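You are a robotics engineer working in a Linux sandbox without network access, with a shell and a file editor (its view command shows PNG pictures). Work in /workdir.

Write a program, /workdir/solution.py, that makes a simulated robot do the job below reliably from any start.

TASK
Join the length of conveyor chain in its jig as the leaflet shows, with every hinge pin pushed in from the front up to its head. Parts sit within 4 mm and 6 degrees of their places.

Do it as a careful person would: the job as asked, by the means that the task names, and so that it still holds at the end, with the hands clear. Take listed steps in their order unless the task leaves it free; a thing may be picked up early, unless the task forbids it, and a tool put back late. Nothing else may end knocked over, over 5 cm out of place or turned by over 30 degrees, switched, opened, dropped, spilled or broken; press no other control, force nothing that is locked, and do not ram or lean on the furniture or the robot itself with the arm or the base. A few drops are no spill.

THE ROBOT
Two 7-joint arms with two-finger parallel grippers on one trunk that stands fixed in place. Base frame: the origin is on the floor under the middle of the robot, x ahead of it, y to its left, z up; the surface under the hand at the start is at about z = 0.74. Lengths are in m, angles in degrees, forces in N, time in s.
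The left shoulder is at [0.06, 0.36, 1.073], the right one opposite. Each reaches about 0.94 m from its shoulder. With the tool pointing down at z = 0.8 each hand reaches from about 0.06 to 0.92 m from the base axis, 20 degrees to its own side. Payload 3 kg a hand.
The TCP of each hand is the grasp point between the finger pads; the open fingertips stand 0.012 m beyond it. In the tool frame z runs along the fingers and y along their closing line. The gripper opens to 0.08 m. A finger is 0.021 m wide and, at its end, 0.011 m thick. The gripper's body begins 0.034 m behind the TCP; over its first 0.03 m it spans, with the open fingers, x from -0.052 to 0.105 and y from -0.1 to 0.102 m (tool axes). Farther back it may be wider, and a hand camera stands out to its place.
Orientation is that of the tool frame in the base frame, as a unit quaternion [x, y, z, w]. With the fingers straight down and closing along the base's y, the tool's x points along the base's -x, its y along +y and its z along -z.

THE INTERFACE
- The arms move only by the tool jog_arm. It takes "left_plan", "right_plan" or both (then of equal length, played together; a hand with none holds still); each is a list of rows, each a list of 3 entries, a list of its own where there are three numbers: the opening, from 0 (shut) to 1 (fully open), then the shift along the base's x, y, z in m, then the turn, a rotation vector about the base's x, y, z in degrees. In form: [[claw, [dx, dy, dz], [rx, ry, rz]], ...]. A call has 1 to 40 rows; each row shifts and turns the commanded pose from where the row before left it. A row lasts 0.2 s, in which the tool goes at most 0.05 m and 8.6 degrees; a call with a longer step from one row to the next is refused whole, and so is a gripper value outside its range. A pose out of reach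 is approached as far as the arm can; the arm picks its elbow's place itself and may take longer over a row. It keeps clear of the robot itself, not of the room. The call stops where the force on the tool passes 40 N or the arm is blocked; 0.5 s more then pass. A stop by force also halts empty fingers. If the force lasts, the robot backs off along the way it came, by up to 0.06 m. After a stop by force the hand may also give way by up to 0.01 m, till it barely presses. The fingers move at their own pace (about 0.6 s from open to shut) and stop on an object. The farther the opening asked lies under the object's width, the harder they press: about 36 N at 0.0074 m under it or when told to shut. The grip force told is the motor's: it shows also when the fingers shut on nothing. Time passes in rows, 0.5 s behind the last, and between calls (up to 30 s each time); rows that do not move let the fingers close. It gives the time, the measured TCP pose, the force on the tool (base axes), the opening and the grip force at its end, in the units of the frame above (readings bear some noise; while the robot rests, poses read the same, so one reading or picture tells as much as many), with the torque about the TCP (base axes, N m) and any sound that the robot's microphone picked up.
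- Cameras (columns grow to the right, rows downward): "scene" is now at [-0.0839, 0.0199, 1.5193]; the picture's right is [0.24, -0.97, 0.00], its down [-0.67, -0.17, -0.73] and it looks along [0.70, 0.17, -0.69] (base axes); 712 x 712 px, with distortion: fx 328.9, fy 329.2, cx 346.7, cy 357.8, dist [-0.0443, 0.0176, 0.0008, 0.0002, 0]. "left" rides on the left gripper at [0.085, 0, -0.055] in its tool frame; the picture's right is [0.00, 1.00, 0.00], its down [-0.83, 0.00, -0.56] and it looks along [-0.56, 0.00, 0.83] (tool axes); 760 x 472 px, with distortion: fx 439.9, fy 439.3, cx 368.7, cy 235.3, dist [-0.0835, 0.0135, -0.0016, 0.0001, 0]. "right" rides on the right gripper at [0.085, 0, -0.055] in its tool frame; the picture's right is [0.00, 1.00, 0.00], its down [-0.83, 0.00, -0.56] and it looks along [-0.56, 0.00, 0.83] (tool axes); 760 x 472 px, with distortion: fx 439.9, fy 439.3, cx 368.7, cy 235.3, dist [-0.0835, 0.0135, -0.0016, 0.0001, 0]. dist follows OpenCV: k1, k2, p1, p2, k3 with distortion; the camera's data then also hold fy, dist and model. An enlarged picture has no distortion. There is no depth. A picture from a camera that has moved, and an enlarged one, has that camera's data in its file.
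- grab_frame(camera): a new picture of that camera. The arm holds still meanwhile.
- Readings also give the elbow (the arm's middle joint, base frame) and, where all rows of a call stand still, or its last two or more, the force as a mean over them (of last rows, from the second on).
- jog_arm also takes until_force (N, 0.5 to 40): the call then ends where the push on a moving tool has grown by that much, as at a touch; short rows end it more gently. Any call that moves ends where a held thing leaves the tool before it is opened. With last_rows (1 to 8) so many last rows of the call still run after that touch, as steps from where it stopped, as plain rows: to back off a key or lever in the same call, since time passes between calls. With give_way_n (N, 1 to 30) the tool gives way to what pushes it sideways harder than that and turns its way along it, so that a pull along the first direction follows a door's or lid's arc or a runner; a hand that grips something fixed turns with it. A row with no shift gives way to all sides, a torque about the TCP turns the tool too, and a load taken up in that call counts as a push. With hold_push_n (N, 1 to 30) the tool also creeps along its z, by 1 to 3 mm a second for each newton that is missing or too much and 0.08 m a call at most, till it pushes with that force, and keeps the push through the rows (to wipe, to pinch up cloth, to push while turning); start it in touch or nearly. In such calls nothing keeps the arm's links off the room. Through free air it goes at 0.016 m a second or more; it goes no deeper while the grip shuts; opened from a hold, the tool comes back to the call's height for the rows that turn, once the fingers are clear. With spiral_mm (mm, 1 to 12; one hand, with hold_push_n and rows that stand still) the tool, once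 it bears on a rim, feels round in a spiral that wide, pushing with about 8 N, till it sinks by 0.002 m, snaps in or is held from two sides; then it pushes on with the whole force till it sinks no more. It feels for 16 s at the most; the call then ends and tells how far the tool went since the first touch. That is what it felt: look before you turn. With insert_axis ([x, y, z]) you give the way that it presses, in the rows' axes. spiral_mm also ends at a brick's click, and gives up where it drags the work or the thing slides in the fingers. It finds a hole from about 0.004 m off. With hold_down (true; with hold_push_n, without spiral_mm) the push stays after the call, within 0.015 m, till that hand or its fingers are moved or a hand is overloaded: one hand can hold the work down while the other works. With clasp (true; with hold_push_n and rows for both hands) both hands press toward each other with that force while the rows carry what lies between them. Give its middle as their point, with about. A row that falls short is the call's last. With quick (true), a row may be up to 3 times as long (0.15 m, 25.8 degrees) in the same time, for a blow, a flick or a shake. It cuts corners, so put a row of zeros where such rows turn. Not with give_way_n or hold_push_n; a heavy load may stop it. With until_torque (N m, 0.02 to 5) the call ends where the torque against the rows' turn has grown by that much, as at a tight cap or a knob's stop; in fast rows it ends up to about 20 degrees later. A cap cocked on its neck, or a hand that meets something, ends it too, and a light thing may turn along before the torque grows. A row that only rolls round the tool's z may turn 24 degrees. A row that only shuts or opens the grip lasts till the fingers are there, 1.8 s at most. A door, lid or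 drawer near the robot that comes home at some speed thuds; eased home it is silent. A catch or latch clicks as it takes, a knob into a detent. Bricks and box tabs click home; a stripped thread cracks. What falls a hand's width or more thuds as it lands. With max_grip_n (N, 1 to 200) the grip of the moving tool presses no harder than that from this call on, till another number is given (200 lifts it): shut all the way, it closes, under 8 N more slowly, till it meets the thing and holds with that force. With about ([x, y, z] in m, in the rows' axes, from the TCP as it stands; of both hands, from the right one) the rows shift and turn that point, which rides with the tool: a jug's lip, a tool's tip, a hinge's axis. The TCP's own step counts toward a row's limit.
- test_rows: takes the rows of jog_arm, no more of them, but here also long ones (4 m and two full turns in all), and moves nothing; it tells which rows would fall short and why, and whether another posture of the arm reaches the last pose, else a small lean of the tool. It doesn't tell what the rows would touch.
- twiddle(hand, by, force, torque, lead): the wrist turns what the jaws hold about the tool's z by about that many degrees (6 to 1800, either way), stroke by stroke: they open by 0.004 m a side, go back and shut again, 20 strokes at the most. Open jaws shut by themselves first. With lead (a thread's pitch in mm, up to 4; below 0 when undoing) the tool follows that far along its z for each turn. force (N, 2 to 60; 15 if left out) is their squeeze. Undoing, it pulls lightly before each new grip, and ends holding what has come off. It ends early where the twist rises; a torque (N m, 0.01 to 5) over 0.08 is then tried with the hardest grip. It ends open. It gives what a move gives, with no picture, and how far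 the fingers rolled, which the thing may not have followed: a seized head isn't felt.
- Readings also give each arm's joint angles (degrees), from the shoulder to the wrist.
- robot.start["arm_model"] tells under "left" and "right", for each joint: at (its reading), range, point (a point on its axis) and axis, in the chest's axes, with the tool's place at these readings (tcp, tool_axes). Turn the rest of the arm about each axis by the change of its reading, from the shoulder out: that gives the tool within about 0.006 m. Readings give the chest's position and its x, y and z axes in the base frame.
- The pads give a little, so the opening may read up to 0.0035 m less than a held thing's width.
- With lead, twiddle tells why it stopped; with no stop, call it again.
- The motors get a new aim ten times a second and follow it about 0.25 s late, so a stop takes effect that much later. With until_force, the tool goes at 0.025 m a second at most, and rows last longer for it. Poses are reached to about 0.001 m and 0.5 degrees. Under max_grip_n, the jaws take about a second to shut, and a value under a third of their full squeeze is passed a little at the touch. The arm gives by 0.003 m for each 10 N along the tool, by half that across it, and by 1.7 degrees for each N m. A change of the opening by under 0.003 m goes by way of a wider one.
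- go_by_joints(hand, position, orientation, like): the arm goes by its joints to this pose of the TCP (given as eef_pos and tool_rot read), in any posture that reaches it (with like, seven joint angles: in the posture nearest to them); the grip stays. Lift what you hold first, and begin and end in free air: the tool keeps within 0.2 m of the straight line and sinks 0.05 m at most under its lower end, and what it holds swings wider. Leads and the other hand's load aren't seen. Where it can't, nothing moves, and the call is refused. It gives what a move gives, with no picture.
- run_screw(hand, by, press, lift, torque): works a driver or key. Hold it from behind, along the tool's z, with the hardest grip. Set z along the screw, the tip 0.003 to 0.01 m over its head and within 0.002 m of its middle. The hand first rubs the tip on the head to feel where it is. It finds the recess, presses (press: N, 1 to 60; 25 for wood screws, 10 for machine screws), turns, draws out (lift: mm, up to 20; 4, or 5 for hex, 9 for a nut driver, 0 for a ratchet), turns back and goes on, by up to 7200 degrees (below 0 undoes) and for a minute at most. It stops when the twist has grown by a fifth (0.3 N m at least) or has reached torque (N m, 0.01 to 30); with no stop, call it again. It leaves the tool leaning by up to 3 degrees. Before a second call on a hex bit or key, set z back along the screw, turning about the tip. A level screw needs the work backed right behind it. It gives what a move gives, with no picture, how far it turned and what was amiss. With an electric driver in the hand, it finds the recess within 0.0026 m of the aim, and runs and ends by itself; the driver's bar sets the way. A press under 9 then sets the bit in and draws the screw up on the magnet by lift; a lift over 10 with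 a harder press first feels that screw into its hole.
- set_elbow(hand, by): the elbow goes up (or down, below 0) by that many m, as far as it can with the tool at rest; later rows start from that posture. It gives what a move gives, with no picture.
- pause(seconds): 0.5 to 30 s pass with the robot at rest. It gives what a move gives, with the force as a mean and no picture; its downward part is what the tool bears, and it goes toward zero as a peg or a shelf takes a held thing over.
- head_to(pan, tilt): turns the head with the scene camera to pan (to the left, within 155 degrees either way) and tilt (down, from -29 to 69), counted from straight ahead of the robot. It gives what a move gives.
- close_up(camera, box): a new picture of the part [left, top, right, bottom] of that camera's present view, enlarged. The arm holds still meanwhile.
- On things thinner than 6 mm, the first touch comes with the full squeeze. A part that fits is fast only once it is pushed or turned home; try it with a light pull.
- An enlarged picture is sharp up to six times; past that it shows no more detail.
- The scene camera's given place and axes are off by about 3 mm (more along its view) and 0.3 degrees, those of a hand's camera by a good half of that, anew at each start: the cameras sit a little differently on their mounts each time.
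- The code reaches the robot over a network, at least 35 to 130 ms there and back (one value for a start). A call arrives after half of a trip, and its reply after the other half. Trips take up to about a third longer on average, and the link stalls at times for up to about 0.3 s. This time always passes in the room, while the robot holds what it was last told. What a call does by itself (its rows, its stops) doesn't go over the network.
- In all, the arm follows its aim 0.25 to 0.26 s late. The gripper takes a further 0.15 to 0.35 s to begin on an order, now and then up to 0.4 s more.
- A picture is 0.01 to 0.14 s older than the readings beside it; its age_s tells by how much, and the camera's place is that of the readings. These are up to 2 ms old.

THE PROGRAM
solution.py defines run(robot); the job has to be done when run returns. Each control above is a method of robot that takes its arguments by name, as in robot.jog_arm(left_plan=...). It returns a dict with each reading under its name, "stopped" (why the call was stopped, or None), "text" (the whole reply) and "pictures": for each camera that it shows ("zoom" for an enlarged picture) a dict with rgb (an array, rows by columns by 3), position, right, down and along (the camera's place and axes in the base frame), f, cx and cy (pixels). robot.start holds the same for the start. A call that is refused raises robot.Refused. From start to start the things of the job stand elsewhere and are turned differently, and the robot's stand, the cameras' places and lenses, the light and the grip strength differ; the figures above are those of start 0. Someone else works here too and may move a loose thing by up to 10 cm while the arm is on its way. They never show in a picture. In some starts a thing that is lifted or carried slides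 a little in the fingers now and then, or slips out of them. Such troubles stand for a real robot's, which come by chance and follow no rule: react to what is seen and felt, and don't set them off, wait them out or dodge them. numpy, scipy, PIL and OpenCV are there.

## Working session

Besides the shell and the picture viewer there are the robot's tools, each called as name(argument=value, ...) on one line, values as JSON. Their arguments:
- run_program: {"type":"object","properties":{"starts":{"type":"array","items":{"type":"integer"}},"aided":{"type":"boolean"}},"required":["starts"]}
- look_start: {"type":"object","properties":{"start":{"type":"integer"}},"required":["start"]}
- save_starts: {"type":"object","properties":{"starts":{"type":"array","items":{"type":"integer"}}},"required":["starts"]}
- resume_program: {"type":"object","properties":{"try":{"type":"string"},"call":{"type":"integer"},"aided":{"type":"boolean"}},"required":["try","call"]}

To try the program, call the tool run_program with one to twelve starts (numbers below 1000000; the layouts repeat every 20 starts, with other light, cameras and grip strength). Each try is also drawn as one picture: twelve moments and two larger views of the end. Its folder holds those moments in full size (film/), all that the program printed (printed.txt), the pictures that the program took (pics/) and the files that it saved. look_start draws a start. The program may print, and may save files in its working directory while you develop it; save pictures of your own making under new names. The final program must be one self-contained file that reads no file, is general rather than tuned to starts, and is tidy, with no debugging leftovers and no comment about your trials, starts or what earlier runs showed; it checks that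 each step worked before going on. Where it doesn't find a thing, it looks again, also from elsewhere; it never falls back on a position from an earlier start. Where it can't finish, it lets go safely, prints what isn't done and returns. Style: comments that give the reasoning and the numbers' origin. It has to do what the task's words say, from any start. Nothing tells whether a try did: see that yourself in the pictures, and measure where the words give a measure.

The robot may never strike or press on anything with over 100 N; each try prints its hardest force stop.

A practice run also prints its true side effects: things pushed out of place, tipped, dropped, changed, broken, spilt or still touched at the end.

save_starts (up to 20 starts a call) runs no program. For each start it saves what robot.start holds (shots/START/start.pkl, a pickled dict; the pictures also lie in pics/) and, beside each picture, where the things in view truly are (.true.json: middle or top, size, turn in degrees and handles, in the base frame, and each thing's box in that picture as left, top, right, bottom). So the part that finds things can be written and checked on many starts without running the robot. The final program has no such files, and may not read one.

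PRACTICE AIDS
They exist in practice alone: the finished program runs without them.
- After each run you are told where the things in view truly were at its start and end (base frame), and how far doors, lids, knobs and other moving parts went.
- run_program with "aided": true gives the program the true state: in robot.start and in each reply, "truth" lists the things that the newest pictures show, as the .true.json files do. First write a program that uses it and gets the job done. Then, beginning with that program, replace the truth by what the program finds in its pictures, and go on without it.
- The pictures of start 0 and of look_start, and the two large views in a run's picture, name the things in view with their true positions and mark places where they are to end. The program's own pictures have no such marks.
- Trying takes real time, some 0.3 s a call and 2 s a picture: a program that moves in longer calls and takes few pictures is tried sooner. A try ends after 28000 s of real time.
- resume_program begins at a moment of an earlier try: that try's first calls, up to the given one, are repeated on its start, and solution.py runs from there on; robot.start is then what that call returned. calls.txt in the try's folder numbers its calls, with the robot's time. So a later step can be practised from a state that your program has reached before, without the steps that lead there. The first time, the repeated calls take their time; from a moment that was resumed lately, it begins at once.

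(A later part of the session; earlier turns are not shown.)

```bash
cd /workdir && cat src/p2_vision.py src/p2b_find.py
```

```text
# ------------------------------------------------------------------------------------------------
# Pictures: the outline of a part's model is laid on the edges that a picture shows
# ------------------------------------------------------------------------------------------------

def camera_pose(picture):
    u, _, v = np.linalg.svd(np.array([picture['right'], picture['down'], picture['along']]).T)
    return pose(np.array(picture['position']) * 1000, u @ v)


class View:
    """An undistorted picture, its camera's pose and the things known to stand in its way."""

    def __init__(self, picture, correction=np.eye(4), blockers=()):
        self.pose, self.blockers = camera_pose(picture) @ correction, list(blockers)
        self.focus, self.centre = picture['f'], np.array([picture['cx'], picture['cy']])
        self.size = np.array(picture['rgb'].shape[1::-1])
        self.rgb = cv2.GaussianBlur(picture['rgb'].astype(np.float32), (0, 0), 0.8)
        # Table, bed and plain links are all grey, so the median pixel shows the colour cast.
        sample = self.rgb[::6, ::6].reshape(-1, 3) + 1
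        self.rgb /= np.median(sample / sample.mean(1, keepdims=True), axis=0)
        self.rgb *= 150 / max(np.percentile(sample.mean(1), 85), 30)
        self.planes = {}

    def plane(self, colour):
        """One grey-scale picture in which things of that colour are bright."""
        if colour not in self.planes:
            weights = {'white': (1 / 3,) * 3, 'black': (-1 / 3,) * 3, 'yellow': (0.5, 0.5, -1),
                       'red': (1, -0.5, -0.5), 'blue': (-0.5, -0.5, 1)}[colour]
            self.planes[colour] = self.rgb @ np.array(weights, np.float32)
        return self.planes[colour]

    def project(self, points, camera=None):
        camera = self.pose if camera is None else camera
        q = (points - camera[:3, 3]) @ camera[:3, :3]
        return self.centre + self.focus * q[..., :2] / np.maximum(q[..., 2:], 1)

    def inside(self, pixels, margin=2):
        return ((pixels > margin) & (pixels < self.size - 1 - margin)).all(-1)

    def at_height(self, pixels, z):
        """Where the rays through these pixels cross a level plane."""
        flat = (np.asarray(pixels, float) - self.centre) / self.focus
        rays = np.concatenate([flat, np.ones_like(flat[..., :1])], -1) @ self.pose[:3, :3].T
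        return self.pose[:3, 3] + rays * ((z - self.pose[2, 3]) / np.minimum(rays[..., 2:], -1e-3))

    def sample(self, image, pixels):
        grid = pixels.reshape(len(pixels), -1, 2).astype(np.float32)
        values = cv2.remap(image, grid[..., 0], grid[..., 1], cv2.INTER_LINEAR, borderMode=cv2.BORDER_REPLICATE)
        return values.reshape(pixels.shape[:-1] + image.shape[2:])

    def hidden(self, points, others=()):
        """Which points (base frame) lie behind a blocker or behind one of the other (pose, solids)."""
        covered = np.zeros(len(points), bool)
        for T, solids in self.blockers + list(others):
            local, eye = apply(inv(T), points), apply(inv(T), self.pose[:3, 3])
            for solid in solids:
                covered |= solid.hides(local, eye)
        return covered


class Edges:
    """For each visible sample of a part's outline, the nearest clear edge within `reach` mm."""

    def __init__(self, view, part, T, reach, others=()):
        self.view = view
        eye = apply(inv(T), view.pose[:3, 3])
        points, along, outward, rim = map(np.concatenate, zip(*[s.outline(eye, 1.5) for s in part.solids]))
        pixels = view.project(apply(T, points))
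        # Just outside a rounded edge, so that a solid doesn't hide its own outline.
        keep = view.inside(pixels) & ~view.hidden(apply(T, points + 0.7 * outward), [(T, part.solids), *others])
        if part.colour in ('yellow', 'red'):        # their inner edges are too faint to trust
            keep &= rim
        points, along, outward, rim, pixels = points[keep], along[keep], outward[keep], rim[keep], pixels[keep]
        self.expected = len(points)
        self.points, self.pixels, self.normals, self.scale = points, pixels, pixels, np.zeros(0)
        if not self.expected:
            return
        tangent = unit(view.project(apply(T, points + 0.1 * along)) - pixels)
        normal = tangent[:, ::-1] * [1, -1]
        normal *= np.where(((view.project(apply(T, points + 0.1 * outward)) - pixels) * normal).sum(1) < 0, -1, 1)[:, None]
        scale = view.focus / norm(eye - points, axis=1)                     # pixels per mm
        span = int(max(2, reach * np.median(scale))) + 1
        steps = np.arange(-span - 2, span + 3)
        grid = (pixels[:, None, None] + steps[:, None, None] * normal[:, None, None]
                + np.array([-2, 0, 2])[:, None] * tangent[:, None, None])
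        fall = self.fall(part.colour, grid)
        if part.colour == 'white':                  # lit or shaded, it may be brighter or darker than the table
            fall = np.abs(fall)
        elif part.colour == 'blue':
            fall = np.where(rim[:, None], np.maximum(fall, 0), 0) + np.abs(self.fall('white', grid)) / 2
        before, middle, after = fall[:, :-2], fall[:, 1:-1], fall[:, 2:]
        strength = np.where((middle >= before) & (middle > after) & (middle > 1.0), middle, 0)
        best = (np.sqrt(strength) * np.exp(-(steps[2:-2] / span) ** 2)).argmax(1)
        before, middle, after, strength = (a[np.arange(len(best)), best] for a in (before, middle, after, strength))
        found = steps[2:-2][best] + 0.5 * (before - after) / np.minimum(before - 2 * middle + after, -1e-6)
        good = strength > 0
        self.points, self.normals, self.scale = points[good], normal[good], scale[good]
        self.pixels = (pixels + found[:, None] * normal)[good]

    def fall(self, colour, grid):
        profile = self.view.sample(self.view.plane(colour), grid).mean(2)
        return (profile[:, :-2] - profile[:, 2:]) / 2

    def misses(self, T, correction=np.eye(4)):
        """How far (mm) the model's outline lies from each edge."""
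        pixels = self.view.project(apply(T, self.points), self.view.pose @ correction)
        return ((pixels - self.pixels) * self.normals).sum(1) / self.scale


def robust_step(misses, x, spread, width):
    """Gauss-Newton on the misses; those beyond `width` count less, and x stays within about `spread`."""
    for _ in range(3):
        r = misses(x)
        slopes = np.array([(misses(x + dx) - r) / 0.01 for dx in 0.01 * np.eye(len(x))]).T
        # Neighbouring samples err alike, so each counts as if it were good to four widths only.
        weight = 1 / (1 + (r / width) ** 2) ** 2 / (4 * width) ** 2
        x = x - np.linalg.solve(slopes.T @ (slopes * weight[:, None]) + np.diag(1 / spread ** 2),
                                slopes.T @ (weight * r) + x / spread ** 2)
    return x


def fit(views, part, guess, spread, reaches=(3, 2, 1.2, 0.7), others=()):
    """The part's pose near the guess, and the share of its visible outline that lies on an edge.
    `spread` is how far off the guess may be, along and about the part's own axes."""
    x, spread = np.zeros(6), np.array(spread, float)
    for reach in reaches:
        edges = [Edges(view, part, guess @ nudge(x), reach, others) for view in views]
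        expected, edges = sum(e.expected for e in edges), [e for e in edges if len(e.points)]
        if expected < 12 or not edges:
            return guess, 0.0
        x = robust_step(lambda x: np.concatenate([e.misses(guess @ nudge(x)) for e in edges]), x, spread, reach / 2.5)
    T = guess @ nudge(x)
    return T, sum((np.abs(e.misses(T)) < np.maximum(0.3, 0.7 / e.scale)).sum() for e in edges) / expected


def best_fit(views, part, guesses, spread, reaches=(3, 2, 1.2, 0.7), others=()):
    return max((fit(views, part, guess, spread, reaches, others) for guess in guesses), key=lambda found: found[1])


def fit_mount(views, part, guess, others=()):
    """Views of one fixed part from several sides show how the camera really sits on the hand.
    Gives the correction to the camera's pose and the part's pose."""
    x, spread = np.zeros(12), np.array([3, 3, 3, 1, 1, 1] + [20, 20, 20, 3, 3, 5], float)
    told = [view.pose for view in views]
    for reach in (4, 3, 2, 1.2, 0.7, 0.7):
        edges = []
        for view, camera in zip(views, told):
            view.pose = camera @ nudge(x[:6])
            edges.append(Edges(view, part, guess @ nudge(x[6:]), reach, others))
            view.pose = camera
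        x = robust_step(lambda x: np.concatenate([e.misses(guess @ nudge(x[6:]), nudge(x[:6])) for e in edges]),
                        x, spread, reach / 2.5)
    return nudge(x[:6]), guess @ nudge(x[6:])


# ------------------------------------------------------------------------------------------------
# Finding things in a picture of any camera
# ------------------------------------------------------------------------------------------------

class Thing:
    def __init__(self, part, T, match=1.0):
        self.part, self.pose, self.match = part, T, match

    @property
    def middle(self):
        return apply(self.pose, (self.part.points.min(0) + self.part.points.max(0)) / 2)

    @property
    def body(self):
        return self.pose, self.part.solids


def blobs(mask, smallest=12):
    """The outlines of the mask's patches."""
    contours = cv2.findContours(mask.astype(np.uint8), cv2.RETR_CCOMP, cv2.CHAIN_APPROX_NONE)[0]
    return [c[:, 0] for c in contours if -cv2.contourArea(c, oriented=True) >= smallest]


def coloured(view, colour, share):
    """Where the colour makes up that share of the brightness; shade doesn't change this much."""
    return view.plane(colour) > share * view.rgb.max(2) + 4


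def rectangle(view, outline, z):
    """The level rectangle at height z that looks like the outline: pose (x is the long side), length, width."""
    (x, y), (length, width), angle = cv2.minAreaRect(view.at_height(outline, z)[:, :2].astype(np.float32))
    if width > length:
        length, width, angle = width, length, angle + 90
    return shift(x, y, z) @ turn(z=angle), length, width


def grain(view, point):
    """Millimetres per pixel there."""
    return norm(view.pose[:3, 3] - point) / view.focus


def distinct(things, gap):
    kept = []
    for thing in sorted(things, key=lambda t: -t.match):
        if all(norm(thing.middle - other.middle) > gap for other in kept):
            kept.append(thing)
    return kept


def find_jig(view, table):
    """The yellow rail and stops. One end is enough, since an arm may hide the other."""
    found = []
    for outline in blobs(coloured(view, 'yellow', 0.22), 40):
        T, length, width = rectangle(view, outline, table + BED_HEIGHT + RAIL_HEIGHT)
        if not (150 < length < 410 and 50 < width < 95 and 200 < norm(T[:2, 3]) < 1200):
            continue
        if T[:2, 1] @ T[:2, 3] < 0:         # the rail is on the side away from the robot
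            T = T @ turn(z=180)
        guesses = [T @ shift(x, width / 2 - 12, -RAIL_HEIGHT) for x in (21 - length / 2, length / 2 - 357)]
        found.append(Thing(JIG, *best_fit([view], JIG, guesses, (8, 8, 5, 0.1, 0.1, 3), (10, 6, 3))))
    found = distinct(found, 0)
    return found[0].pose if found and found[0].match > 0.4 else None


def refine(view, part, guesses, others=()):
    """The best fit for a thing that rests on something level, with a search as wide as the view is coarse."""
    blur = grain(view, guesses[0][:3, 3])
    spread = (6, 6, 3, 1 if part is PIN else 0.3, 0.01 if part is PIN else 0.3, 8)
    T, _ = best_fit([view], part, guesses, spread, (3 + 2 * blur, 2 + blur), others)
    return Thing(part, *fit([view], part, T, spread, (1.2 + blur, 0.6 + blur), others))


def find_plain(view, z, wanted):
    """Plain links that lie upright on the height z, by the dark pad inside their white rim."""
    grey = view.plane('white')
    size = int(30 / grain(view, view.at_height(view.size / 2, z))) | 1         # wider than the pad
    darkness = grey / (cv2.morphologyEx(grey, cv2.MORPH_CLOSE, np.ones((size, size), np.uint8)) + 1)
    pads = []
    for level in (0.45, 0.58, 0.7):
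        for outline in blobs(darkness < level):
            T, length, width = rectangle(view, outline, z + 16)
            area = cv2.contourArea(view.at_height(outline, z + 16)[:, :2].astype(np.float32))
            if 41 < length < 54 and 13 < width < 23 and area > 0.78 * length * width and wanted(T):
                pads.append(Thing(PLAIN, T @ shift(z=-16), area / length / width))
    return [refine(view, PLAIN, [pad.pose @ turn(z=90), pad.pose @ turn(z=-90)]) for pad in distinct(pads, 20)]


def silhouette(view, part, T, corner, shape):
    image = np.zeros(shape, np.uint8)
    for solid in part.solids:
        hull = cv2.convexHull(((view.project(apply(T, solid.points)) - corner) * 8).astype(np.int32))
        cv2.fillConvexPoly(image, hull, 1, shift=3)
    return image


def match_silhouette(view, part, outline, z, rests):
    """Tries each way of resting at every heading on the patch. Gives (overlap, pose), the best first."""
    margin = np.ptp(outline, axis=0).max() // 3
    corner = outline.min(0) - margin
    shape = tuple((outline.max(0) + margin - corner)[::-1])
    patch = cv2.fillPoly(np.zeros(shape, np.uint8), [outline - corner], 1)

    def middle(image):
        m = cv2.moments(image, True)
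        return view.at_height(corner + np.array([m['m10'], m['m01']]) / max(m['m00'], 1), z + 12) * [1, 1, 0]

    goal, results = middle(patch), []
    for rest, angle in itertools.product(rests, range(0, 360, 10)):
        T = shift(*goal[:2], z) @ turn(z=angle) @ rest
        T = shift(*goal - middle(silhouette(view, part, T, corner, shape))) @ T
        image = silhouette(view, part, T, corner, shape)
        results.append(((image & patch).sum() / (image | patch).sum(), T))
    return sorted(results, key=lambda result: -result[0])


def find_flights(view, z, wanted):
    """Flight links on the height z, by their blue silhouette."""
    found = []
    for outline in blobs(coloured(view, 'blue', 0.25), 60):
        T, length, width = rectangle(view, outline, z + 12)
        if 45 < length < 125 and 30 < width < 90 and wanted(T):
            results = match_silhouette(view, FLIGHT, outline, z, [np.eye(4)])
            if results[0][0] > 0.72:
                found.append(refine(view, FLIGHT, [T for _, T in results[:4]]))
    return found


def find_pins(view, z, wanted):
    """Pins whose axis lies level at about the height z."""
    found = []
    for outline in blobs(coloured(view, 'red', 0.3)):
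        T, length, width = rectangle(view, outline, z)
        if 55 < length < 80 and 7 < width < 21 and wanted(T):
            # The enclosing rectangle leans on one side of the head, so take the patch's own axis.
            points = view.at_height(outline, z)
            T = shift(*T[:3, 3]) @ turn(z=heading(np.linalg.svd(points - points.mean(0), full_matrices=False)[2][0]))
            found.append(refine(view, PIN, [T @ turn(z=a) @ shift(y=(HEAD_LENGTH - PIN_LENGTH) / 2) for a in (90, -90)]))
    return found


def find_leaflet(view, jig):
    """The leaflet's stand behind the jig, by the ruled lines between its panels."""
    across, up = np.linspace(-200, 200, 25), np.linspace(12, 260, 16)
    lines = [(x, 0, s) for x in across for s in LEAFLET_ROWS] + [(x, 0, s) for s in up for x in (-200, -100, 200)]
    lines += [(x, 0, s) for s in up for x in ((0, 100) if s > LEAFLET_ROWS[1] else (50, 50))]
    lines = apply(turn(x=-LEAFLET_LEAN), lines)
    grey = view.plane('white')
    ink = np.clip(cv2.morphologyEx(grey, cv2.MORPH_BLACKHAT, np.ones((5, 5), np.uint8)) - 3, 0, 12)
    best, score = jig @ shift(JIG_LENGTH / 2, 220, -BED_HEIGHT), 0
    for span, step, turns in ((180, 6, np.arange(-30, 31, 2.0)), (8, 2, np.arange(-2, 2.1, 0.5))):
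        smooth = cv2.GaussianBlur(ink, (0, 0), 0.5 * step / grain(view, best[:3, 3]))
        places = apply(best, list(itertools.product(*[np.arange(-span, span + 1, step)] * 2, [0])))
        tried = []
        for angle in turns:
            axes = (best @ turn(z=angle))[:3, :3]
            scores = view.sample(smooth, view.project(places[:, None] + lines @ axes.T)).mean(1)
            tried.append((scores.max(), pose(places[scores.argmax()], axes)))
        score, best = max(tried, key=lambda t: t[0])
    return best
```

```bash
cd /workdir && cat src/p3_robot.py
```

```text
# ------------------------------------------------------------------------------------------------
# The robot
# ------------------------------------------------------------------------------------------------

class Trouble(Exception):
    """A step didn't work; the table has to be looked at again."""


class Rig:
    """The robot and its newest readings."""

    def __init__(self, robot):
        self.robot, self.readings = robot, dict(robot.start)
        self.lenses = robot.start['pictures']
        self.scene_camera = camera_pose(self.lenses['scene'])

    def call(self, name, **arguments):
        try:
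            reply = getattr(self.robot, name)(**arguments)
        except self.robot.Refused as refusal:
            raise Trouble(f'{name} was refused: {refusal}') from None
        self.readings.update(reply)
        return reply

    def close_up(self, name, camera, points):
        """An undistorted picture that takes in these points (None: all that the camera sees)."""
        lens = self.lenses[name]
        size = np.array(lens['rgb'].shape[1::-1])
        low, high = np.zeros(2), size
        if points is not None:
            q = apply(inv(camera), points)
            flat = np.clip(q[:, :2] / np.maximum(q[:, 2:], 1), -1.2, 1.2)
            r2 = (flat ** 2).sum(1, keepdims=True)
            pixels = flat * (1 + lens['dist'][0] * r2 + lens['dist'][1] * r2 ** 2) * lens['f'] + [lens['cx'], lens['cy']]
            low = np.clip(pixels.min(0) - 8, 0, size - 60)
            high = np.clip(pixels.max(0) + 8, low + 60, size)
        return self.call('close_up', camera=name, box=[int(v) for v in (*low, *high)])['pictures']['zoom']

    def look(self, points=None):
        return View(self.close_up('scene', self.scene_camera, points))


class Arm:
    # From the arm model: the wrist's middle lies 207 mm behind the TCP and 88 mm toward the shoulder,
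    # and at most 718 mm from the shoulder. The last joint ends at -209 and 119; the elbow's swing takes up to 14.
    WRIST_BACK, WRIST_IN, STRETCH, ROLLS = 207, 88, 718, (-195, 105)

    def __init__(self, rig, name):
        self.rig, self.name = rig, name
        self.shoulder = (np.array(rig.readings['chest position']) + rig.readings['arm_model'][name]['point'][0]) * 1000
        self.side = 1 if name == 'left' else -1     # the two arms count their joints in opposite senses
        self.camera_error = np.eye(4)               # these three are set by Job.calibrate
        self.finger_error = np.eye(4)
        self.jig = None
        self.aim = self.pose                        # rows count from the commanded pose, not from the measured one
        self.opening = 80.0
        self.parked = False

    def read(self, key):
        return self.rig.readings[f'{self.name}_{key}']

    @property
    def pose(self):
        axes = Rotation.from_quat(self.read('tool_rot')).as_matrix()
        return pose(np.array(self.read('eef_pos')) * 1000, axes) @ self.finger_error

    @property
    def width(self):
        return self.read('width') * 1000

    def look(self, points=None):
        picture = self.rig.close_up(self.name, self.pose @ CAMERA, points)
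        return View(picture, self.camera_error, [(self.pose, fingers(round(self.width), 1.5))])

    def roll(self, T):
        """About what the last joint reads at that pose: the hand's heading less the arm's."""
        angle = self.side * (heading(T[:, 1]) - 90 - heading(T[:3, 3] - self.shoulder))
        return (angle + 225) % 360 - 225

    def spare_reach(self, T):
        """By how many mm the arm could reach farther; below 0 if it can't take the pose."""
        flange = T[:3, 3] - self.WRIST_BACK * T[:3, 2] - self.shoulder
        wrist = flange - self.WRIST_IN * unit(flange - (flange @ T[:3, 2]) * T[:3, 2])
        return self.STRETCH - norm(wrist) if self.ROLLS[0] < self.roll(T) < self.ROLLS[1] else -1

    def path(self, start, goal, step):
        """Poses on the straight way, turning the way round that the last joint allows."""
        way = goal[:3, 3] - start[:3, 3]
        spin = wrap(heading(goal[:, 1]) - heading(start[:, 1]))
        if abs(spin) > 20:
            swing = wrap(heading(goal[:3, 3] - self.shoulder) - heading(start[:3, 3] - self.shoulder))
            spin += 360 * round((self.side * (self.roll(goal) - self.roll(start)) + swing - spin) / 360)
        tilt = rotvec(turn(z=-spin) @ goal @ inv(start))
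        count = int(max(norm(way) / step, (abs(spin) + norm(tilt)) / 8)) + 1        # a row turns 8.6 at most
        return [pose(start[:3, 3] + s * way, (turn(z=s * spin) @ turn(*s * tilt) @ start)[:3, :3])
                for s in np.arange(1, count + 1) / count]

    def jog(self, poses, **options):
        """Runs through the poses, one row each. Gives why it stopped short, or None."""
        self.parked = False
        for first in range(0, len(poses), 40):
            told = [T @ inv(self.finger_error) for T in [self.aim] + poses[first:first + 40]]
            rows = [[self.opening / 80, ((B[:3, 3] - A[:3, 3]) / 1000).tolist(), rotvec(B @ inv(A)).tolist()]
                    for A, B in zip(told, told[1:])]
            reply = self.rig.call('jog_arm', **{f'{self.name}_plan': rows}, **options)
            self.aim = told[-1] @ self.finger_error
            if reply['stopped'] or 'out of reach' in reply['text']:
                self.aim = self.pose
                return reply['stopped'] or 'out of reach'
        return None

    def move(self, *goals, step=35.0):
        """A move through free air. A row of rest at each corner keeps the arm from cutting it."""
        poses = [self.aim]
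        for goal in goals:
            if np.abs(offset(poses[-1], goal)).max() > 0.05:
                poses += self.path(poses[-1], goal, step) + [goal]
        stopped = self.jog(poses[1:-1]) if len(poses) > 1 else None
        if stopped:
            raise Trouble(f'the {self.name} arm stopped: {stopped}')

    def creep(self, goal, force, step):
        """Goes toward the goal until the push has grown by `force` N. True if it touched."""
        poses = self.path(self.aim, goal, step)
        line = [self.aim] + self.path(self.aim, goal, 0.1)
        stopped = self.jog(poses, until_force=force)
        if stopped and 'as much as was asked' not in stopped:
            raise Trouble(f'the {self.name} arm stopped: {stopped}')
        if stopped:         # the commanded pose stays on the line, as far along as the tool got
            here = self.pose[:3, 3]
            self.aim = min(line, key=lambda T: norm(T[:3, 3] - here))
        return bool(stopped)

    def feel(self, way, force, step):
        return self.creep(shift(*way) @ self.aim, force, step)

    def settle(self, goal, within, step=5.0, axes=np.eye(3)):
        """Friction in the joints leaves the tool up to 1 mm and 0.5 degrees off, so correct until it reads
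        close enough along the given axes. True if it touched something on the way."""
        for _ in range(5):
            if self.creep(goal, 6, step):
                return True
            error, twist = axes.T @ axes @ (goal[:3, 3] - self.pose[:3, 3]), rotvec(goal @ inv(self.pose))
            if norm(error) < within and norm(twist) < 0.6:
                break
            self.aim = pose(self.aim[:3, 3] - 0.6 * error, (turn(*-0.6 * twist * (norm(twist) >= 0.6)) @ self.aim)[:3, :3])
        return False

    def grip(self, opening):
        self.opening = opening
        self.jog([self.aim])
        return self.width
```

```bash
cd /workdir && cat src/p4_job.py
```

```text
# ------------------------------------------------------------------------------------------------
# The job
# ------------------------------------------------------------------------------------------------

# The leaflet: the links from left to right, and its steps 2 to 9. Pin i joins links i - 1 and i.
CHAIN = [PLAIN, FLIGHT, PLAIN, PLAIN, PLAIN, FLIGHT, PLAIN, PLAIN]
STEPS = [('link', 0), ('link', 1), ('pin', 1), ('link', 2), ('link', 3), ('pin', 2), ('pin', 3),
         ('link', 4), ('link', 5), ('pin', 4), ('pin', 5), ('link', 6), ('link', 7), ('pin', 6), ('pin', 7)]

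TABLE = 740.0       # from the task; the jig gives the exact height
CRUISE = 105.0      # of the TCP over the table: a carried link then clears the flights in the jig by 10 mm
PINCH = 8.0         # things are held this far beyond the TCP, so that the hand's body clears the flights


class Grip:
    """A way to hold a part: the tool's pose seen from the part, the opening before, the width held."""

    def __init__(self, point, spin, lean, opening, width, cost):
        self.tool = shift(*point) @ turn(z=spin) @ DOWN @ turn(y=lean) @ shift(z=-PINCH)
        self.opening, self.width, self.cost = opening, width, cost


def link_grips(part):
    """Only the upright grip across the link's upper half leaves room for the rail (cost 0). The others are
    for a link that is far off or hemmed in, which is first put down somewhere handier."""
    grips = []
    for spin, lean in itertools.product((0, 180), (0, 12, 22, 32)):
        grips.append(Grip((0, 0, 12.5), spin, lean, 68, LINK_WIDTH, lean and 10 + lean / 10))
        if part is FLIGHT:
            grips.append(Grip((0, 0, 32), spin + 90, lean, 24, 6, 12 + lean / 10))
        elif lean < 20:     # one finger on the tongue's tip, one in the fork
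            grips.append(Grip((7.7, 0, 7.5 + lean / 6), spin + 90, lean, 52, 39.4, 12 + lean / 10))
    return grips


# The head is pinched at the pads' front edge with the shaft toward the camera, which so sees pin and hole.
PIN_GRIP = Grip((0, -10.5, 0), -90, 0, 20, HEAD_WIDTH, 0)


def corners(x, y, z=(0,)):
    return list(itertools.product(x, y, z))


class Job:
    def __init__(self, robot):
        self.rig = Rig(robot)
        self.arms = [Arm(self.rig, 'left'), Arm(self.rig, 'right')]
        self.table, self.jig, self.leaflet, self.rack = TABLE, None, None, None
        self.loose = []         # things that lie about
        self.seen = []          # every place where something has lain: the table surely reaches there
        self.chain = []         # poses of the links in the jig, seen from the jig
        self.pins = 0           # how many are home
        self.carried = None     # (arm, thing as it lay, its pose seen from the tool)

    # ---- looking ----

    def survey(self):
        """Takes stock with the scene camera, the arms out of its way."""
        for arm in self.arms:
            self.park(arm)
        if self.jig is None:
            self.locate_jig()
        self.loose = []
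        for x in ((-420, 220), (120, 720)):     # in two halves, for about 1 mm a pixel
            self.note(self.rig.look(apply(self.jig, corners(x, (-330, 330), (-BED_HEIGHT,)))))
        pins = [apply(inv(self.jig), t.middle) for t in self.loose if t.part is PIN]
        if self.rack is None and len(pins) > 2:
            (left, _, _), (right, _, _), y = np.min(pins, 0), np.max(pins, 0), np.median(pins, 0)[1]
            self.rack = [box((left - 20, max(right, left + 180) + 20), (y - 16, y + 36), (-BED_HEIGHT, -3))]

    def locate_jig(self):
        pan, tilt = self.rig.readings['head pan, tilt']
        for turned_by in (0, 25, -25):
            if turned_by:
                self.rig.call('head_to', pan=pan + turned_by, tilt=tilt)
            view = self.rig.look()
            self.rig.scene_camera = view.pose
            jig = find_jig(view, self.table)
            if jig is not None:
                jig = find_jig(self.rig.look(apply(jig, corners((-80, 420), (-120, 80)))), self.table)
            if jig is not None:
                self.jig = upright(jig)
                view = self.rig.look(apply(self.jig, corners((-220, 560), (100, 480), (-BED_HEIGHT, 260))))
                self.leaflet = find_leaflet(view, self.jig)
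                return
        raise Trouble('the jig is not in sight')

    def in_chain(self, thing):
        """Whether it is one of the parts that are done."""
        x, y, z = apply(inv(self.jig), thing.middle)
        if thing.part is PIN:
            return False
        return any(norm([x, y] - place[:2, 3]) < 22 and thing.part is part
                   for place, part in zip(LINK_PLACES, CHAIN[:len(self.chain)]))

    def note(self, view):
        """Enters the links and pins that the view shows, in place of what was known there. Gives them."""
        def wanted(T):
            return apart(T, self.jig @ shift(JIG_LENGTH / 2)) < 650

        found = []
        for z in (self.table, self.table + BED_HEIGHT):
            def supported(T):       # things lie on the bed where there is the bed, else on the table
                x, y, _ = apply(inv(self.jig), T[:3, 3])
                return wanted(T) and (z > self.table) == (-20 < x < 357 and -60 < y < 14)
            found += find_plain(view, z, supported) + find_flights(view, z, supported)
        found = distinct([t for t in found if t.match > 0.42 and not self.in_chain(t)], 30)
        found += distinct([t for t in find_pins(view, self.table + 23, wanted) if t.match > 0.5], 8)
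        self.loose = found + [old for old in self.loose if not any(
            new.part is old.part and norm((new.middle - old.middle)[:2]) < (15 if old.part is PIN else 40) for new in found)]
        self.seen += [t.middle[:2] for t in found]
        return found

    def search(self, part):
        """Looks over the table with the hands' cameras, for a thing that the scene camera doesn't show."""
        for x, y in itertools.product((420, 170, -100, -330), (-100, 110)):
            camera = self.jig @ shift(x, y, 330)
            T = camera @ turn(z=90) @ DOWN @ turn(y=34) @ shift(*-CAMERA[:3, 3])
            arm = max(self.arms, key=lambda arm: arm.spare_reach(T))
            if arm.spare_reach(T) > 10 and gap([(T, HAND)], [(self.leaflet, LEAFLET)]) > 10:
                self.travel(arm, T)
                if any(t.part is part for t in self.note(arm.look())):
                    return

    def calibrate(self, arm):
        """Looks at the nearer end of the jig from four sides. That gives the jig in this arm's own readings,
        how its camera really sits, and where its fingers are; each is 1 to 2 mm off what is told."""
        spot = max((self.jig @ shift(x, -25) @ turn(z=90) for x in (0, JIG_LENGTH)),
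                   key=lambda T: -apart(T, shift(*arm.shoulder)))
        views, tools = [], []
        arm.opening = 80.0
        for spin, lean in ((0, 28), (90, 0), (-90, 0), (-180, 0)):
            T = spot @ turn(z=spin * arm.side) @ DOWN @ turn(y=lean) @ pose(axes=CAMERA[:3, :3]) @ shift(z=-170) @ inv(CAMERA)
            if arm.spare_reach(T) > 10:
                self.travel(arm, T)
                views.append(arm.look())
                tools.append(arm.pose)
        if len(views) < 2:
            raise Trouble(f'the {arm.name} arm cannot look at the jig')
        chain = self.chain_bodies(self.jig)
        jig, _ = fit(views[:1], JIG, self.jig, (10, 10, 5, 0.3, 0.3, 1), (14, 8, 4, 2), chain)
        camera_error, jig = fit_mount(views, JIG, jig, chain)
        for view in views:
            view.pose = view.pose @ camera_error
        if fit(views, JIG, jig, (1, 1, 1, 0.1, 0.1, 0.1), (0.7,), chain)[1] < 0.6:
            raise Trouble(f'the {arm.name} camera does not show the jig where it should be')
        for view, tool in zip(views, tools):
            view.pose, view.blockers = inv(tool) @ view.pose, []
        tips, match = fit(views, rubber_tips(arm.width), np.eye(4), (2, 2, 2, 0.01, 0.01, 0.01))
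        arm.camera_error, arm.jig = camera_error, upright(jig)
        if match > 0.5:
            arm.finger_error = shift(*tips[:3, 3])
            arm.aim = arm.aim @ arm.finger_error
        self.table = jig[2, 3] - BED_HEIGHT

    # ---- getting about ----

    def chain_bodies(self, jig):
        return [(jig @ T, part.solids) for T, part in zip(self.chain, CHAIN)]

    def obstacles(self, arm, but=None):
        jig = self.jig if arm.jig is None else arm.jig
        bodies = [(jig, JIG_BODY), (self.leaflet, LEAFLET)] + self.chain_bodies(jig)
        return bodies + [t.body for t in self.loose if t is not but] + ([(jig, self.rack)] if self.rack else [])

    def room(self, T, opening, bodies):
        """How far the hand at that pose stays from the bodies and from the table."""
        solids = HAND + fingers(opening)
        near = [(P, parts) for P, parts in bodies if apart(P, T) < 250 + norm(parts[0].points, axis=1).max()]
        lowest = min(apply(T, s.points)[:, 2].min() for s in solids)
        return min(lowest - self.table, gap([(T, solids)], near))

    def travel(self, arm, *goals):
        """Up, across and down to the first goal, then on to the others. The other arm makes way first."""
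        for other in self.arms:
            if other is not arm:
                self.park(other)
        arm.move(*self.route(arm, goals[0]), *goals)

    def route(self, arm, goal):
        def above(T):
            return shift(z=max(0, self.table + CRUISE - T[2, 3])) @ T

        def clear_of_leaflet(T):
            # The hand turns only where it sweeps (150 mm round the TCP) in front of the leaning sheet.
            if self.leaflet is None:
                return T
            _, y, z = apply(inv(self.leaflet), T[:3, 3])
            limit = min(z + 30, 265) * np.tan(np.radians(LEAFLET_LEAN)) - 175
            return shift(*self.leaflet[:3, 1] * min(0, limit - y)) @ T

        start, end = above(arm.aim), above(goal)
        if apart(start, end) < 25 and norm(offset(start, end)[3:]) < 15:
            return [] if apart(arm.aim, goal) < 3 else [start, end]
        height = max(start[2, 3], end[2, 3]) if arm.parked or end[2, 3] > self.table + 250 else None
        if height:          # the way to and from the side leads high over the next tables
            start, end = (shift(z=height - T[2, 3]) @ T for T in (start, end))
        return [start, clear_of_leaflet(start), clear_of_leaflet(end), end]

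    def park(self, arm):
        """Out to the side and up, clear of the table, the scene camera and the other arm."""
        if not arm.parked:
            angle = self.rig.robot.start['head pan, tilt'][0] + 55 * arm.side
            T = shift(*arm.shoulder) @ turn(z=angle) @ shift(420, 0, 7) @ DOWN
            arm.move(*self.route(arm, T), T, step=45)
            arm.parked = True

    # ---- picking up and putting down ----

    def can_hold(self, arm, thing, grip, T=None):
        """Whether the arm can take or leave the thing at T (where it lies, if left out) with that grip."""
        T = thing.pose if T is None else T
        tool = T @ grip.tool
        if arm.spare_reach(tool) < 6:
            return False
        others = self.obstacles(arm, thing)
        if thing.part is PIN:       # the heads stand out over the rack
            others = [body for body in others if body[1] is not self.rack]
        return self.room(tool, grip.opening, others) > 1.0 and self.room(tool, grip.opening, [(T, thing.part.solids)]) > 0.5

    def inspect(self, arm, thing, grip):
        """Looks at the thing from over its grip. Gives it as it lies now; it may have been moved."""
        for _ in range(3):
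            arm.opening = grip.opening
            tool = thing.pose @ grip.tool
            self.travel(arm, shift(z=55 if thing.part is PIN else self.table + CRUISE - tool[2, 3]) @ tool)
            view = arm.look(apply(shift(*thing.middle), corners((-75, 75), (-75, 75))))
            self.loose = [t for t in self.loose if t is not thing]
            found = [t for t in self.note(view) if t.part is thing.part and t.match > 0.6]
            if not found:
                break
            old, thing = thing, min(found, key=lambda t: norm(t.middle - thing.middle))
            if norm(thing.middle - old.middle) < 20:
                return thing
        raise Trouble('a part is no longer where it was')

    def pick(self, arm, thing, grip):
        tool = thing.pose @ grip.tool
        arm.opening = grip.opening
        self.travel(arm, shift(z=max(arm.aim[2, 3] - tool[2, 3], 50)) @ tool)
        if arm.creep(shift(z=15) @ tool, 4, 5) or arm.settle(tool, 1.0, 3):
            raise Trouble('the hand met something on the way down')
        # The pads give, so the opening reads up to 3.5 mm less than the width.
        if not grip.width - 3.6 < arm.grip(0) < grip.width + 1:
            arm.grip(grip.opening)
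            raise Trouble('the fingers did not close on the part as they should')
        self.loose.remove(thing)
        held = inv(arm.pose) @ thing.pose
        held[1, 3] = inv(grip.tool)[1, 3]       # closing has centred it
        self.carried = arm, thing, held, grip

    def see_held(self, view):
        """Measures how the carried thing sits in the fingers. It can slide and tip between the pads only."""
        arm, thing, held, grip = self.carried
        if arm.width < grip.width - 3.6:
            raise Trouble('the part has slipped out of the fingers')
        across = np.abs(held[1, :3])            # the closing line, in the thing's axes
        spread = np.r_[3 - 2 * across, 0.7 + 5 * across]
        if thing.part is PIN:
            spread[4] = 0.01
        T, match = fit([view], thing.part, arm.pose @ held, spread)
        if match < 0.75:
            pivot = arm.pose @ shift(z=PINCH)
            slips = itertools.product((-6, 0, 6), (-5, 0, 5), (-24, -12, 0, 12, 24))
            guesses = [pivot @ shift(x, 0, z) @ turn(y=tip) @ inv(pivot) @ arm.pose @ held for x, z, tip in slips]
            T, match = fit([view], thing.part, best_fit([view], thing.part, [T] + guesses, spread, (4, 2, 1))[0], spread)
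        if match < 0.5:
            raise Trouble('the carried part is not to be made out')
        self.carried = arm, thing, inv(arm.pose) @ T, grip
        return T

    def put_down(self, T):
        """Sets the carried thing down at T, by touch."""
        arm, thing, held, grip = self.carried
        self.travel(arm, shift(z=25) @ T @ inv(held))
        self.see_held(arm.look())
        tool = T @ inv(self.carried[2])
        if not arm.settle(shift(z=5) @ tool, 0.8, 3):
            arm.feel((0, 0, -10), 2, 0.7)
        self.let_go()
        self.loose.append(Thing(thing.part, T))
        arm.move(shift(z=50) @ arm.aim)

    def let_go(self):
        arm, _, _, grip = self.carried
        arm.grip(grip.opening)
        self.carried = None

    def free_spot(self, arm, thing, grip, slot):
        """A place on the table for the link that is in nobody's way and from where it can go into its slot."""
        points = np.array(self.seen + [p[:2] for p in apply(self.jig, corners((-40, 380), (-90, 40)))])
        table = ConvexHull(points).equations
        spots = [self.jig @ shift(x, y, -BED_HEIGHT) for x in range(-300, 600, 25) for y in range(-250, 200, 25)]
        spots = [shift(*T[:2, 3], self.table) @ pose(axes=T[:3, :3]) for T in spots if (table @ [*T[:2, 3], 1]).max() < 5]
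        others = self.obstacles(arm, thing) + [(self.jig, [box((0, JIG_LENGTH), (-170, 0), (-BED_HEIGHT, 0))])] * (thing.part is FLIGHT)
        for spot in sorted(spots, key=lambda T: apart(T, thing.pose) + apart(T, self.jig @ LINK_PLACES[slot]) / 2):
            if apart(spot, thing.pose) < 30 or gap([(spot, thing.part.solids)], others) < 25:
                continue
            for angle in range(0, 360, 45):
                T = spot @ turn(z=angle)
                if self.can_hold(arm, thing, grip, T) and any(
                        self.can_hold(a, thing, g, T) and a.spare_reach(T @ g.tool) > 20 and self.can_lay(a, g, slot)
                        for a in self.arms for g in link_grips(thing.part) if not g.cost):
                    return T
        return None

    # ---- links ----

    def can_lay(self, arm, grip, slot):
        return all(arm.spare_reach(self.jig @ LINK_PLACES[slot] @ shift(x) @ grip.tool) > 12 for x in (0, 20))

    def plan_link(self, things, slot, aside=False):
        """The handiest of these links, with arm, grip and the spot to put it first (None: straight into the jig)."""
        whole = [(self.jig @ T, part.solids) for T, part in zip(LINK_PLACES, CHAIN) if part is FLIGHT]
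        options = []
        for thing, arm in itertools.product(things, self.arms):
            for grip in link_grips(thing.part):
                if arm.spare_reach(thing.pose @ grip.tool) < 6:
                    continue
                direct = not aside and not grip.cost and self.can_lay(arm, grip, slot)
                cost = (0 if direct else max(grip.cost, 9)) + 1.5 * arm.parked + 2 * (arm.jig is None)
                # Links near the jig go first, before the flights standing in it hem them in.
                cost += min(gap([thing.body], whole), 200) / 50 - min(arm.spare_reach(thing.pose @ grip.tool), 50) / 50
                options.append((cost, thing, arm, grip, direct))
        for _, thing, arm, grip, direct in sorted(options, key=lambda option: option[0]):
            if self.can_hold(arm, thing, grip):
                spot = None if direct else self.free_spot(arm, thing, grip, slot)
                if direct or spot is not None:
                    return thing, arm, grip, spot
        raise Trouble('no link can be taken')

    def take_link(self, things, slot, aside=False):
        """Takes one of the links for that slot. False if it had to be (or was to be) put aside instead."""
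        thing, arm, grip, spot = self.plan_link(things, slot, aside)
        for _ in range(3):
            if arm.jig is None:
                self.calibrate(arm)
            looker, thing = arm, self.inspect(arm, thing, grip)
            thing, arm, grip, spot = self.plan_link([thing], slot, aside)
            if arm is looker and norm(offset(arm.aim, thing.pose @ grip.tool)[3:]) < 20:
                break
        self.pick(arm, thing, grip)
        if spot is not None:
            self.put_down(spot)
        return spot is None

    def fetch(self, part):
        if not any(t.part is part for t in self.loose):
            self.survey()
        if not any(t.part is part for t in self.loose):
            self.search(part)
        things = [t for t in self.loose if t.part is part]
        if not things:
            raise Trouble('the part is nowhere to be seen')
        return things

    def clear_way(self, tools, opening):
        """Puts loose links aside that the hand would meet at these poses."""
        for _ in range(3):
            blocking = [t for t in self.loose if t.part is FLIGHT and min(self.room(T, opening, [t.body]) for T in tools) < 8]
            if blocking:
                self.take_link(blocking[:1], 5, aside=True)

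    def add_link(self, slot):
        part = CHAIN[slot]
        for _ in range(4):
            if self.take_link(self.fetch(part), slot):
                break
        else:
            raise Trouble('the link could not be brought within reach')
        arm = self.carried[0]
        for attempt in range(3):
            if self.lay_link(slot):
                break
        else:
            raise Trouble('the link does not go into its place')
        self.let_go()
        arm.move(shift(z=60) @ arm.aim)
        self.check_link(arm, slot)

    def lay_link(self, slot):
        """The fork has only 0.5 mm of play on the tongue, less than the arm can aim. So the link is set
        against the rail, as its neighbour is, and slid home along it."""
        arm, thing, held, grip = self.carried
        place = LINK_PLACES[slot]
        if slot:        # never farther from its neighbour than the pin can draw it
            place = shift(min(0, self.chain[-1][0, 3] + PITCH + 0.3 - place[0, 3])) @ place
        # The last link comes in with its tongue raised over the right stop, turned about the fork's hole.
        raised = FORK_HOLE @ turn(y=-8 if slot == len(CHAIN) - 1 else 0) @ inv(FORK_HOLE)
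        self.travel(arm, arm.jig @ place @ shift(19, -2.5, 22) @ raised @ inv(held))
        view = arm.look()
        link = self.see_held(view)
        held = self.carried[2]
        jig, match = fit([view], JIG, arm.jig, (0.5, 1.5, 1, 0.05, 0.05, 0.3), others=[(link, thing.part.solids), *self.chain_bodies(arm.jig)])
        if match > 0.5:
            arm.jig = self.updated(arm.jig, jig, place)
        goal = arm.jig @ place
        along, back = goal[:3, 0], goal[:3, 1]
        # The fingers must stay above the rail, and the hand above the flights.
        if self.room(goal @ inv(held), round(arm.width), [(arm.jig, JIG.solids), *self.chain_bodies(arm.jig)[:-1]]) < -0.5:
            raise Trouble('the link sits badly in the fingers')

        def where():
            return offset(goal, arm.pose @ held @ inv(raised))

        def slide():
            arm.feel(-along * where()[0] + back * 0.3, 7, 1.5)
            return where()[0] < 2

        if arm.settle(goal @ shift(19, -2.5, 1.8) @ raised @ inv(held), 1.2, 3) or not arm.feel(back * 5, 2, 0.5):
            return False
        arm.feel(back * 0.4, 7, 0.5)
        if not slide():
            # The neighbour is off the rail. Press on it from farther in front and wipe back till the fork drops on.
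            arm.creep(shift(*along * 1.5 - back * 2) @ arm.aim, 7, 1)
            arm.feel(-along * 4, 3, 0.5)
            arm.feel(-along * 1.2 + back * 2.3, 15, 0.25)
            if not slide():
                arm.move(shift(*along * (19 - where()[0]) - back * 2) @ arm.aim, step=5)
                return False
        if slot == len(CHAIN) - 1:
            level = arm.aim @ held @ inv(raised) @ inv(held)
            raised = np.eye(4)
            arm.creep(shift(*-back * 0.3) @ level, 8, 0.5)
        for _ in range(3):
            if abs(where()[0]) > 0.5:
                arm.feel(-along * where()[0] * 0.8, 5, 0.5)
        arm.feel((0, 0, -4.5), 2, 0.5)
        return True

    @staticmethod
    def updated(old, new, place):
        """The jig's pose corrected at that place; one view doesn't show its tilt."""
        return shift(*(new @ place)[:3, 3]) @ turn(z=heading(new[:, 0])) @ inv(place)

    def check_link(self, arm, slot):
        part, place, chain = CHAIN[slot], LINK_PLACES[slot], self.chain_bodies(arm.jig)
        view = arm.look(apply(arm.jig @ place, corners((-70, 70), (-45, 50), (0, 20))))
        T, match = fit([view], part, arm.jig @ place, (3, 2, 1, 1, 1, 3), others=chain)
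        error = offset(arm.jig @ place, T)
        if match < 0.5 or np.any(np.abs(error) > (3.2, 2, 1.5, 3, 3, 3)):
            raise Trouble(f'link {slot + 1} does not lie in its place')
        self.chain.append(place @ shift(error[0]))

    # ---- pins ----

    def hole(self, jig, joint):
        return jig @ self.chain[joint] @ FORK_HOLE

    def add_pin(self, joint):
        way = [self.hole(self.jig, joint) @ shift(y=y) @ PIN_GRIP.tool for y in (-62, -40, -20, 0)]
        self.clear_way(way, 20)
        for _ in range(3):
            # From the left, so that each pin has a free side.
            options = [(apply(inv(self.jig), t.middle)[0] + 1000 * (arm.side > 0), t, arm) for t in self.fetch(PIN) for arm in self.arms
                       if min(arm.spare_reach(T) for T in way) > 8 and arm.spare_reach(t.pose @ PIN_GRIP.tool) > 6]
            if not options:
                raise Trouble('no pin is within reach')
            _, thing, arm = min(options, key=lambda option: option[0])
            if arm.jig is None:
                self.calibrate(arm)
            thing = self.inspect(arm, thing, PIN_GRIP)
            if self.can_hold(arm, thing, PIN_GRIP):
                break
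        else:
            raise Trouble('no pin can be taken')
        self.pick(arm, thing, PIN_GRIP)
        for attempt in range(4):
            hole = self.thread_pin(joint)
            if hole is not None:
                break
        else:
            raise Trouble('the pin does not go into its hole')
        depth = offset(hole, arm.pose @ self.carried[2])[1]
        self.let_go()
        self.press_home(arm, joint, hole, depth)
        self.pins += 1

    def see_joint(self, arm, view, joint, others=()):
        """Measures the two links of a joint. Gives the pose of a pin that is home in it."""
        pair = Part('white', [])
        chain = self.chain_bodies(arm.jig)
        jig, match = fit([view], JIG, arm.jig, (1, 2.5, 1.5, 0.05, 0.05, 0.3), (4, 2.5, 1.2, 0.7), [*chain, *others])
        if match > 0.5:
            arm.jig = self.updated(arm.jig, jig, LINK_PLACES[joint])
        chain, links = self.chain_bodies(arm.jig), []
        for i in (joint - 1, joint):
            T, match = fit([view], CHAIN[i], chain[i][0], (3, 1.5, 0.7, 0.2, 0.2, 1.5), others=[*chain[:i], *chain[i + 1:], *others])
            if match < 0.4:
                raise Trouble(f'link {i + 1} is not in its place')
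            links.append(T)
        return pose((links[1] @ FORK_HOLE)[:3, 3], arm.jig[:3, :3]), links

    def thread_pin(self, joint):
        """Pushes the carried pin in as far as it goes in the fingers. Gives the hole, or None if it didn't enter."""
        arm, thing, held, grip = self.carried
        self.travel(arm, self.hole(arm.jig, joint) @ shift(0, 3, 52) @ inv(held))
        view = arm.look(apply(self.hole(arm.jig, joint), corners((-62, 62), (-15, 70), (0, 55))))
        pin = self.see_held(view)
        held = self.carried[2]
        hole, links = self.see_joint(arm, view, joint, [(pin, PIN.solids)])

        def tool(depth, up=0.0):
            return hole @ shift(0, depth, up) @ inv(held)

        bodies = [(arm.jig, JIG_BODY), *self.chain_bodies(arm.jig)]
        deepest = next((d for d in (2, -8, -16, -24) if gap([(tool(d), HAND)], bodies) > 0), None)
        if deepest is None:
            raise Trouble('the pin sits badly in the fingers')
        start = -PIN_LENGTH - 3
        arm.move(tool(start - 3, 52), tool(start - 3, 25))
        if arm.settle(tool(start), 0.6, 5, hole[:3, [0, 2]].T):
            raise Trouble('the hand met something in front of the jig')
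        arm.creep(tool(deepest), 6, 1.55)
        if offset(hole, arm.pose @ held)[1] > -28:
            return hole
        arm.move(tool(start - 3), step=5)
        return None

    def press_home(self, arm, joint, hole, depth):
        """Pushes on the head with the shut fingertips, then looks whether it touches the link."""
        for force in (7, 15, 25):
            behind = hole @ shift(y=min(depth, 0) - HEAD_LENGTH - 4) @ PIN_GRIP.tool
            if force == 7:
                arm.move(behind, step=8)
                arm.grip(0)
            else:
                arm.move(shift(z=50) @ behind, behind)
            arm.feel(hole[:3, 1] * (10 - min(depth, 0)), force, 1.0)
            arm.move(shift(*hole[:3, 1] * -6) @ arm.aim, hole @ shift(0, -15, 55) @ PIN_GRIP.tool, step=20)
            depth = self.see_head(arm, joint)
            if depth > -1.0:
                return
        raise Trouble('the pin does not go home')

    def see_head(self, arm, joint):
        """How far the pin's head stands off the link (below 0)."""
        view = arm.look(apply(self.hole(arm.jig, joint), corners((-55, 55), (-45, 60), (0, 10))))
        hole, _ = self.see_joint(arm, view, joint)
        guesses = [hole @ shift(y=y) for y in (0, -6, -12, -18, -24, -30)]
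        T, match = best_fit([view], PIN, guesses, (1, 4, 0.3, 0.3, 0.01, 0.5), others=self.chain_bodies(arm.jig))
        if match < 0.4:
            raise Trouble('the pin is not in its hole')
        return offset(hole, T)[1]

    # ---- the whole ----

    def recover(self):
        """Leaves what a hand still holds in a safe place and takes stock again."""
        if self.carried:
            arm, thing, held, grip = self.carried
            if arm.width > grip.width - 3.6:
                spot = None if thing.part is PIN else self.free_spot(arm, thing, grip, len(self.chain))
                self.put_down(thing.pose if spot is None else spot)
            self.carried = None
        self.survey()

    def do(self):
        self.survey()
        for kind, number in STEPS:
            for attempt in range(6):
                try:
                    if attempt:
                        self.recover()
                    self.add_link(number) if kind == 'link' else self.add_pin(number)
                    break
                except Trouble as trouble:
                    print(f'{kind} {number + (kind == "link")}: {trouble}')
            else:
                break
        for arm in self.arms:
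            self.park(arm)


def run(robot):
    Job(robot).do()
```

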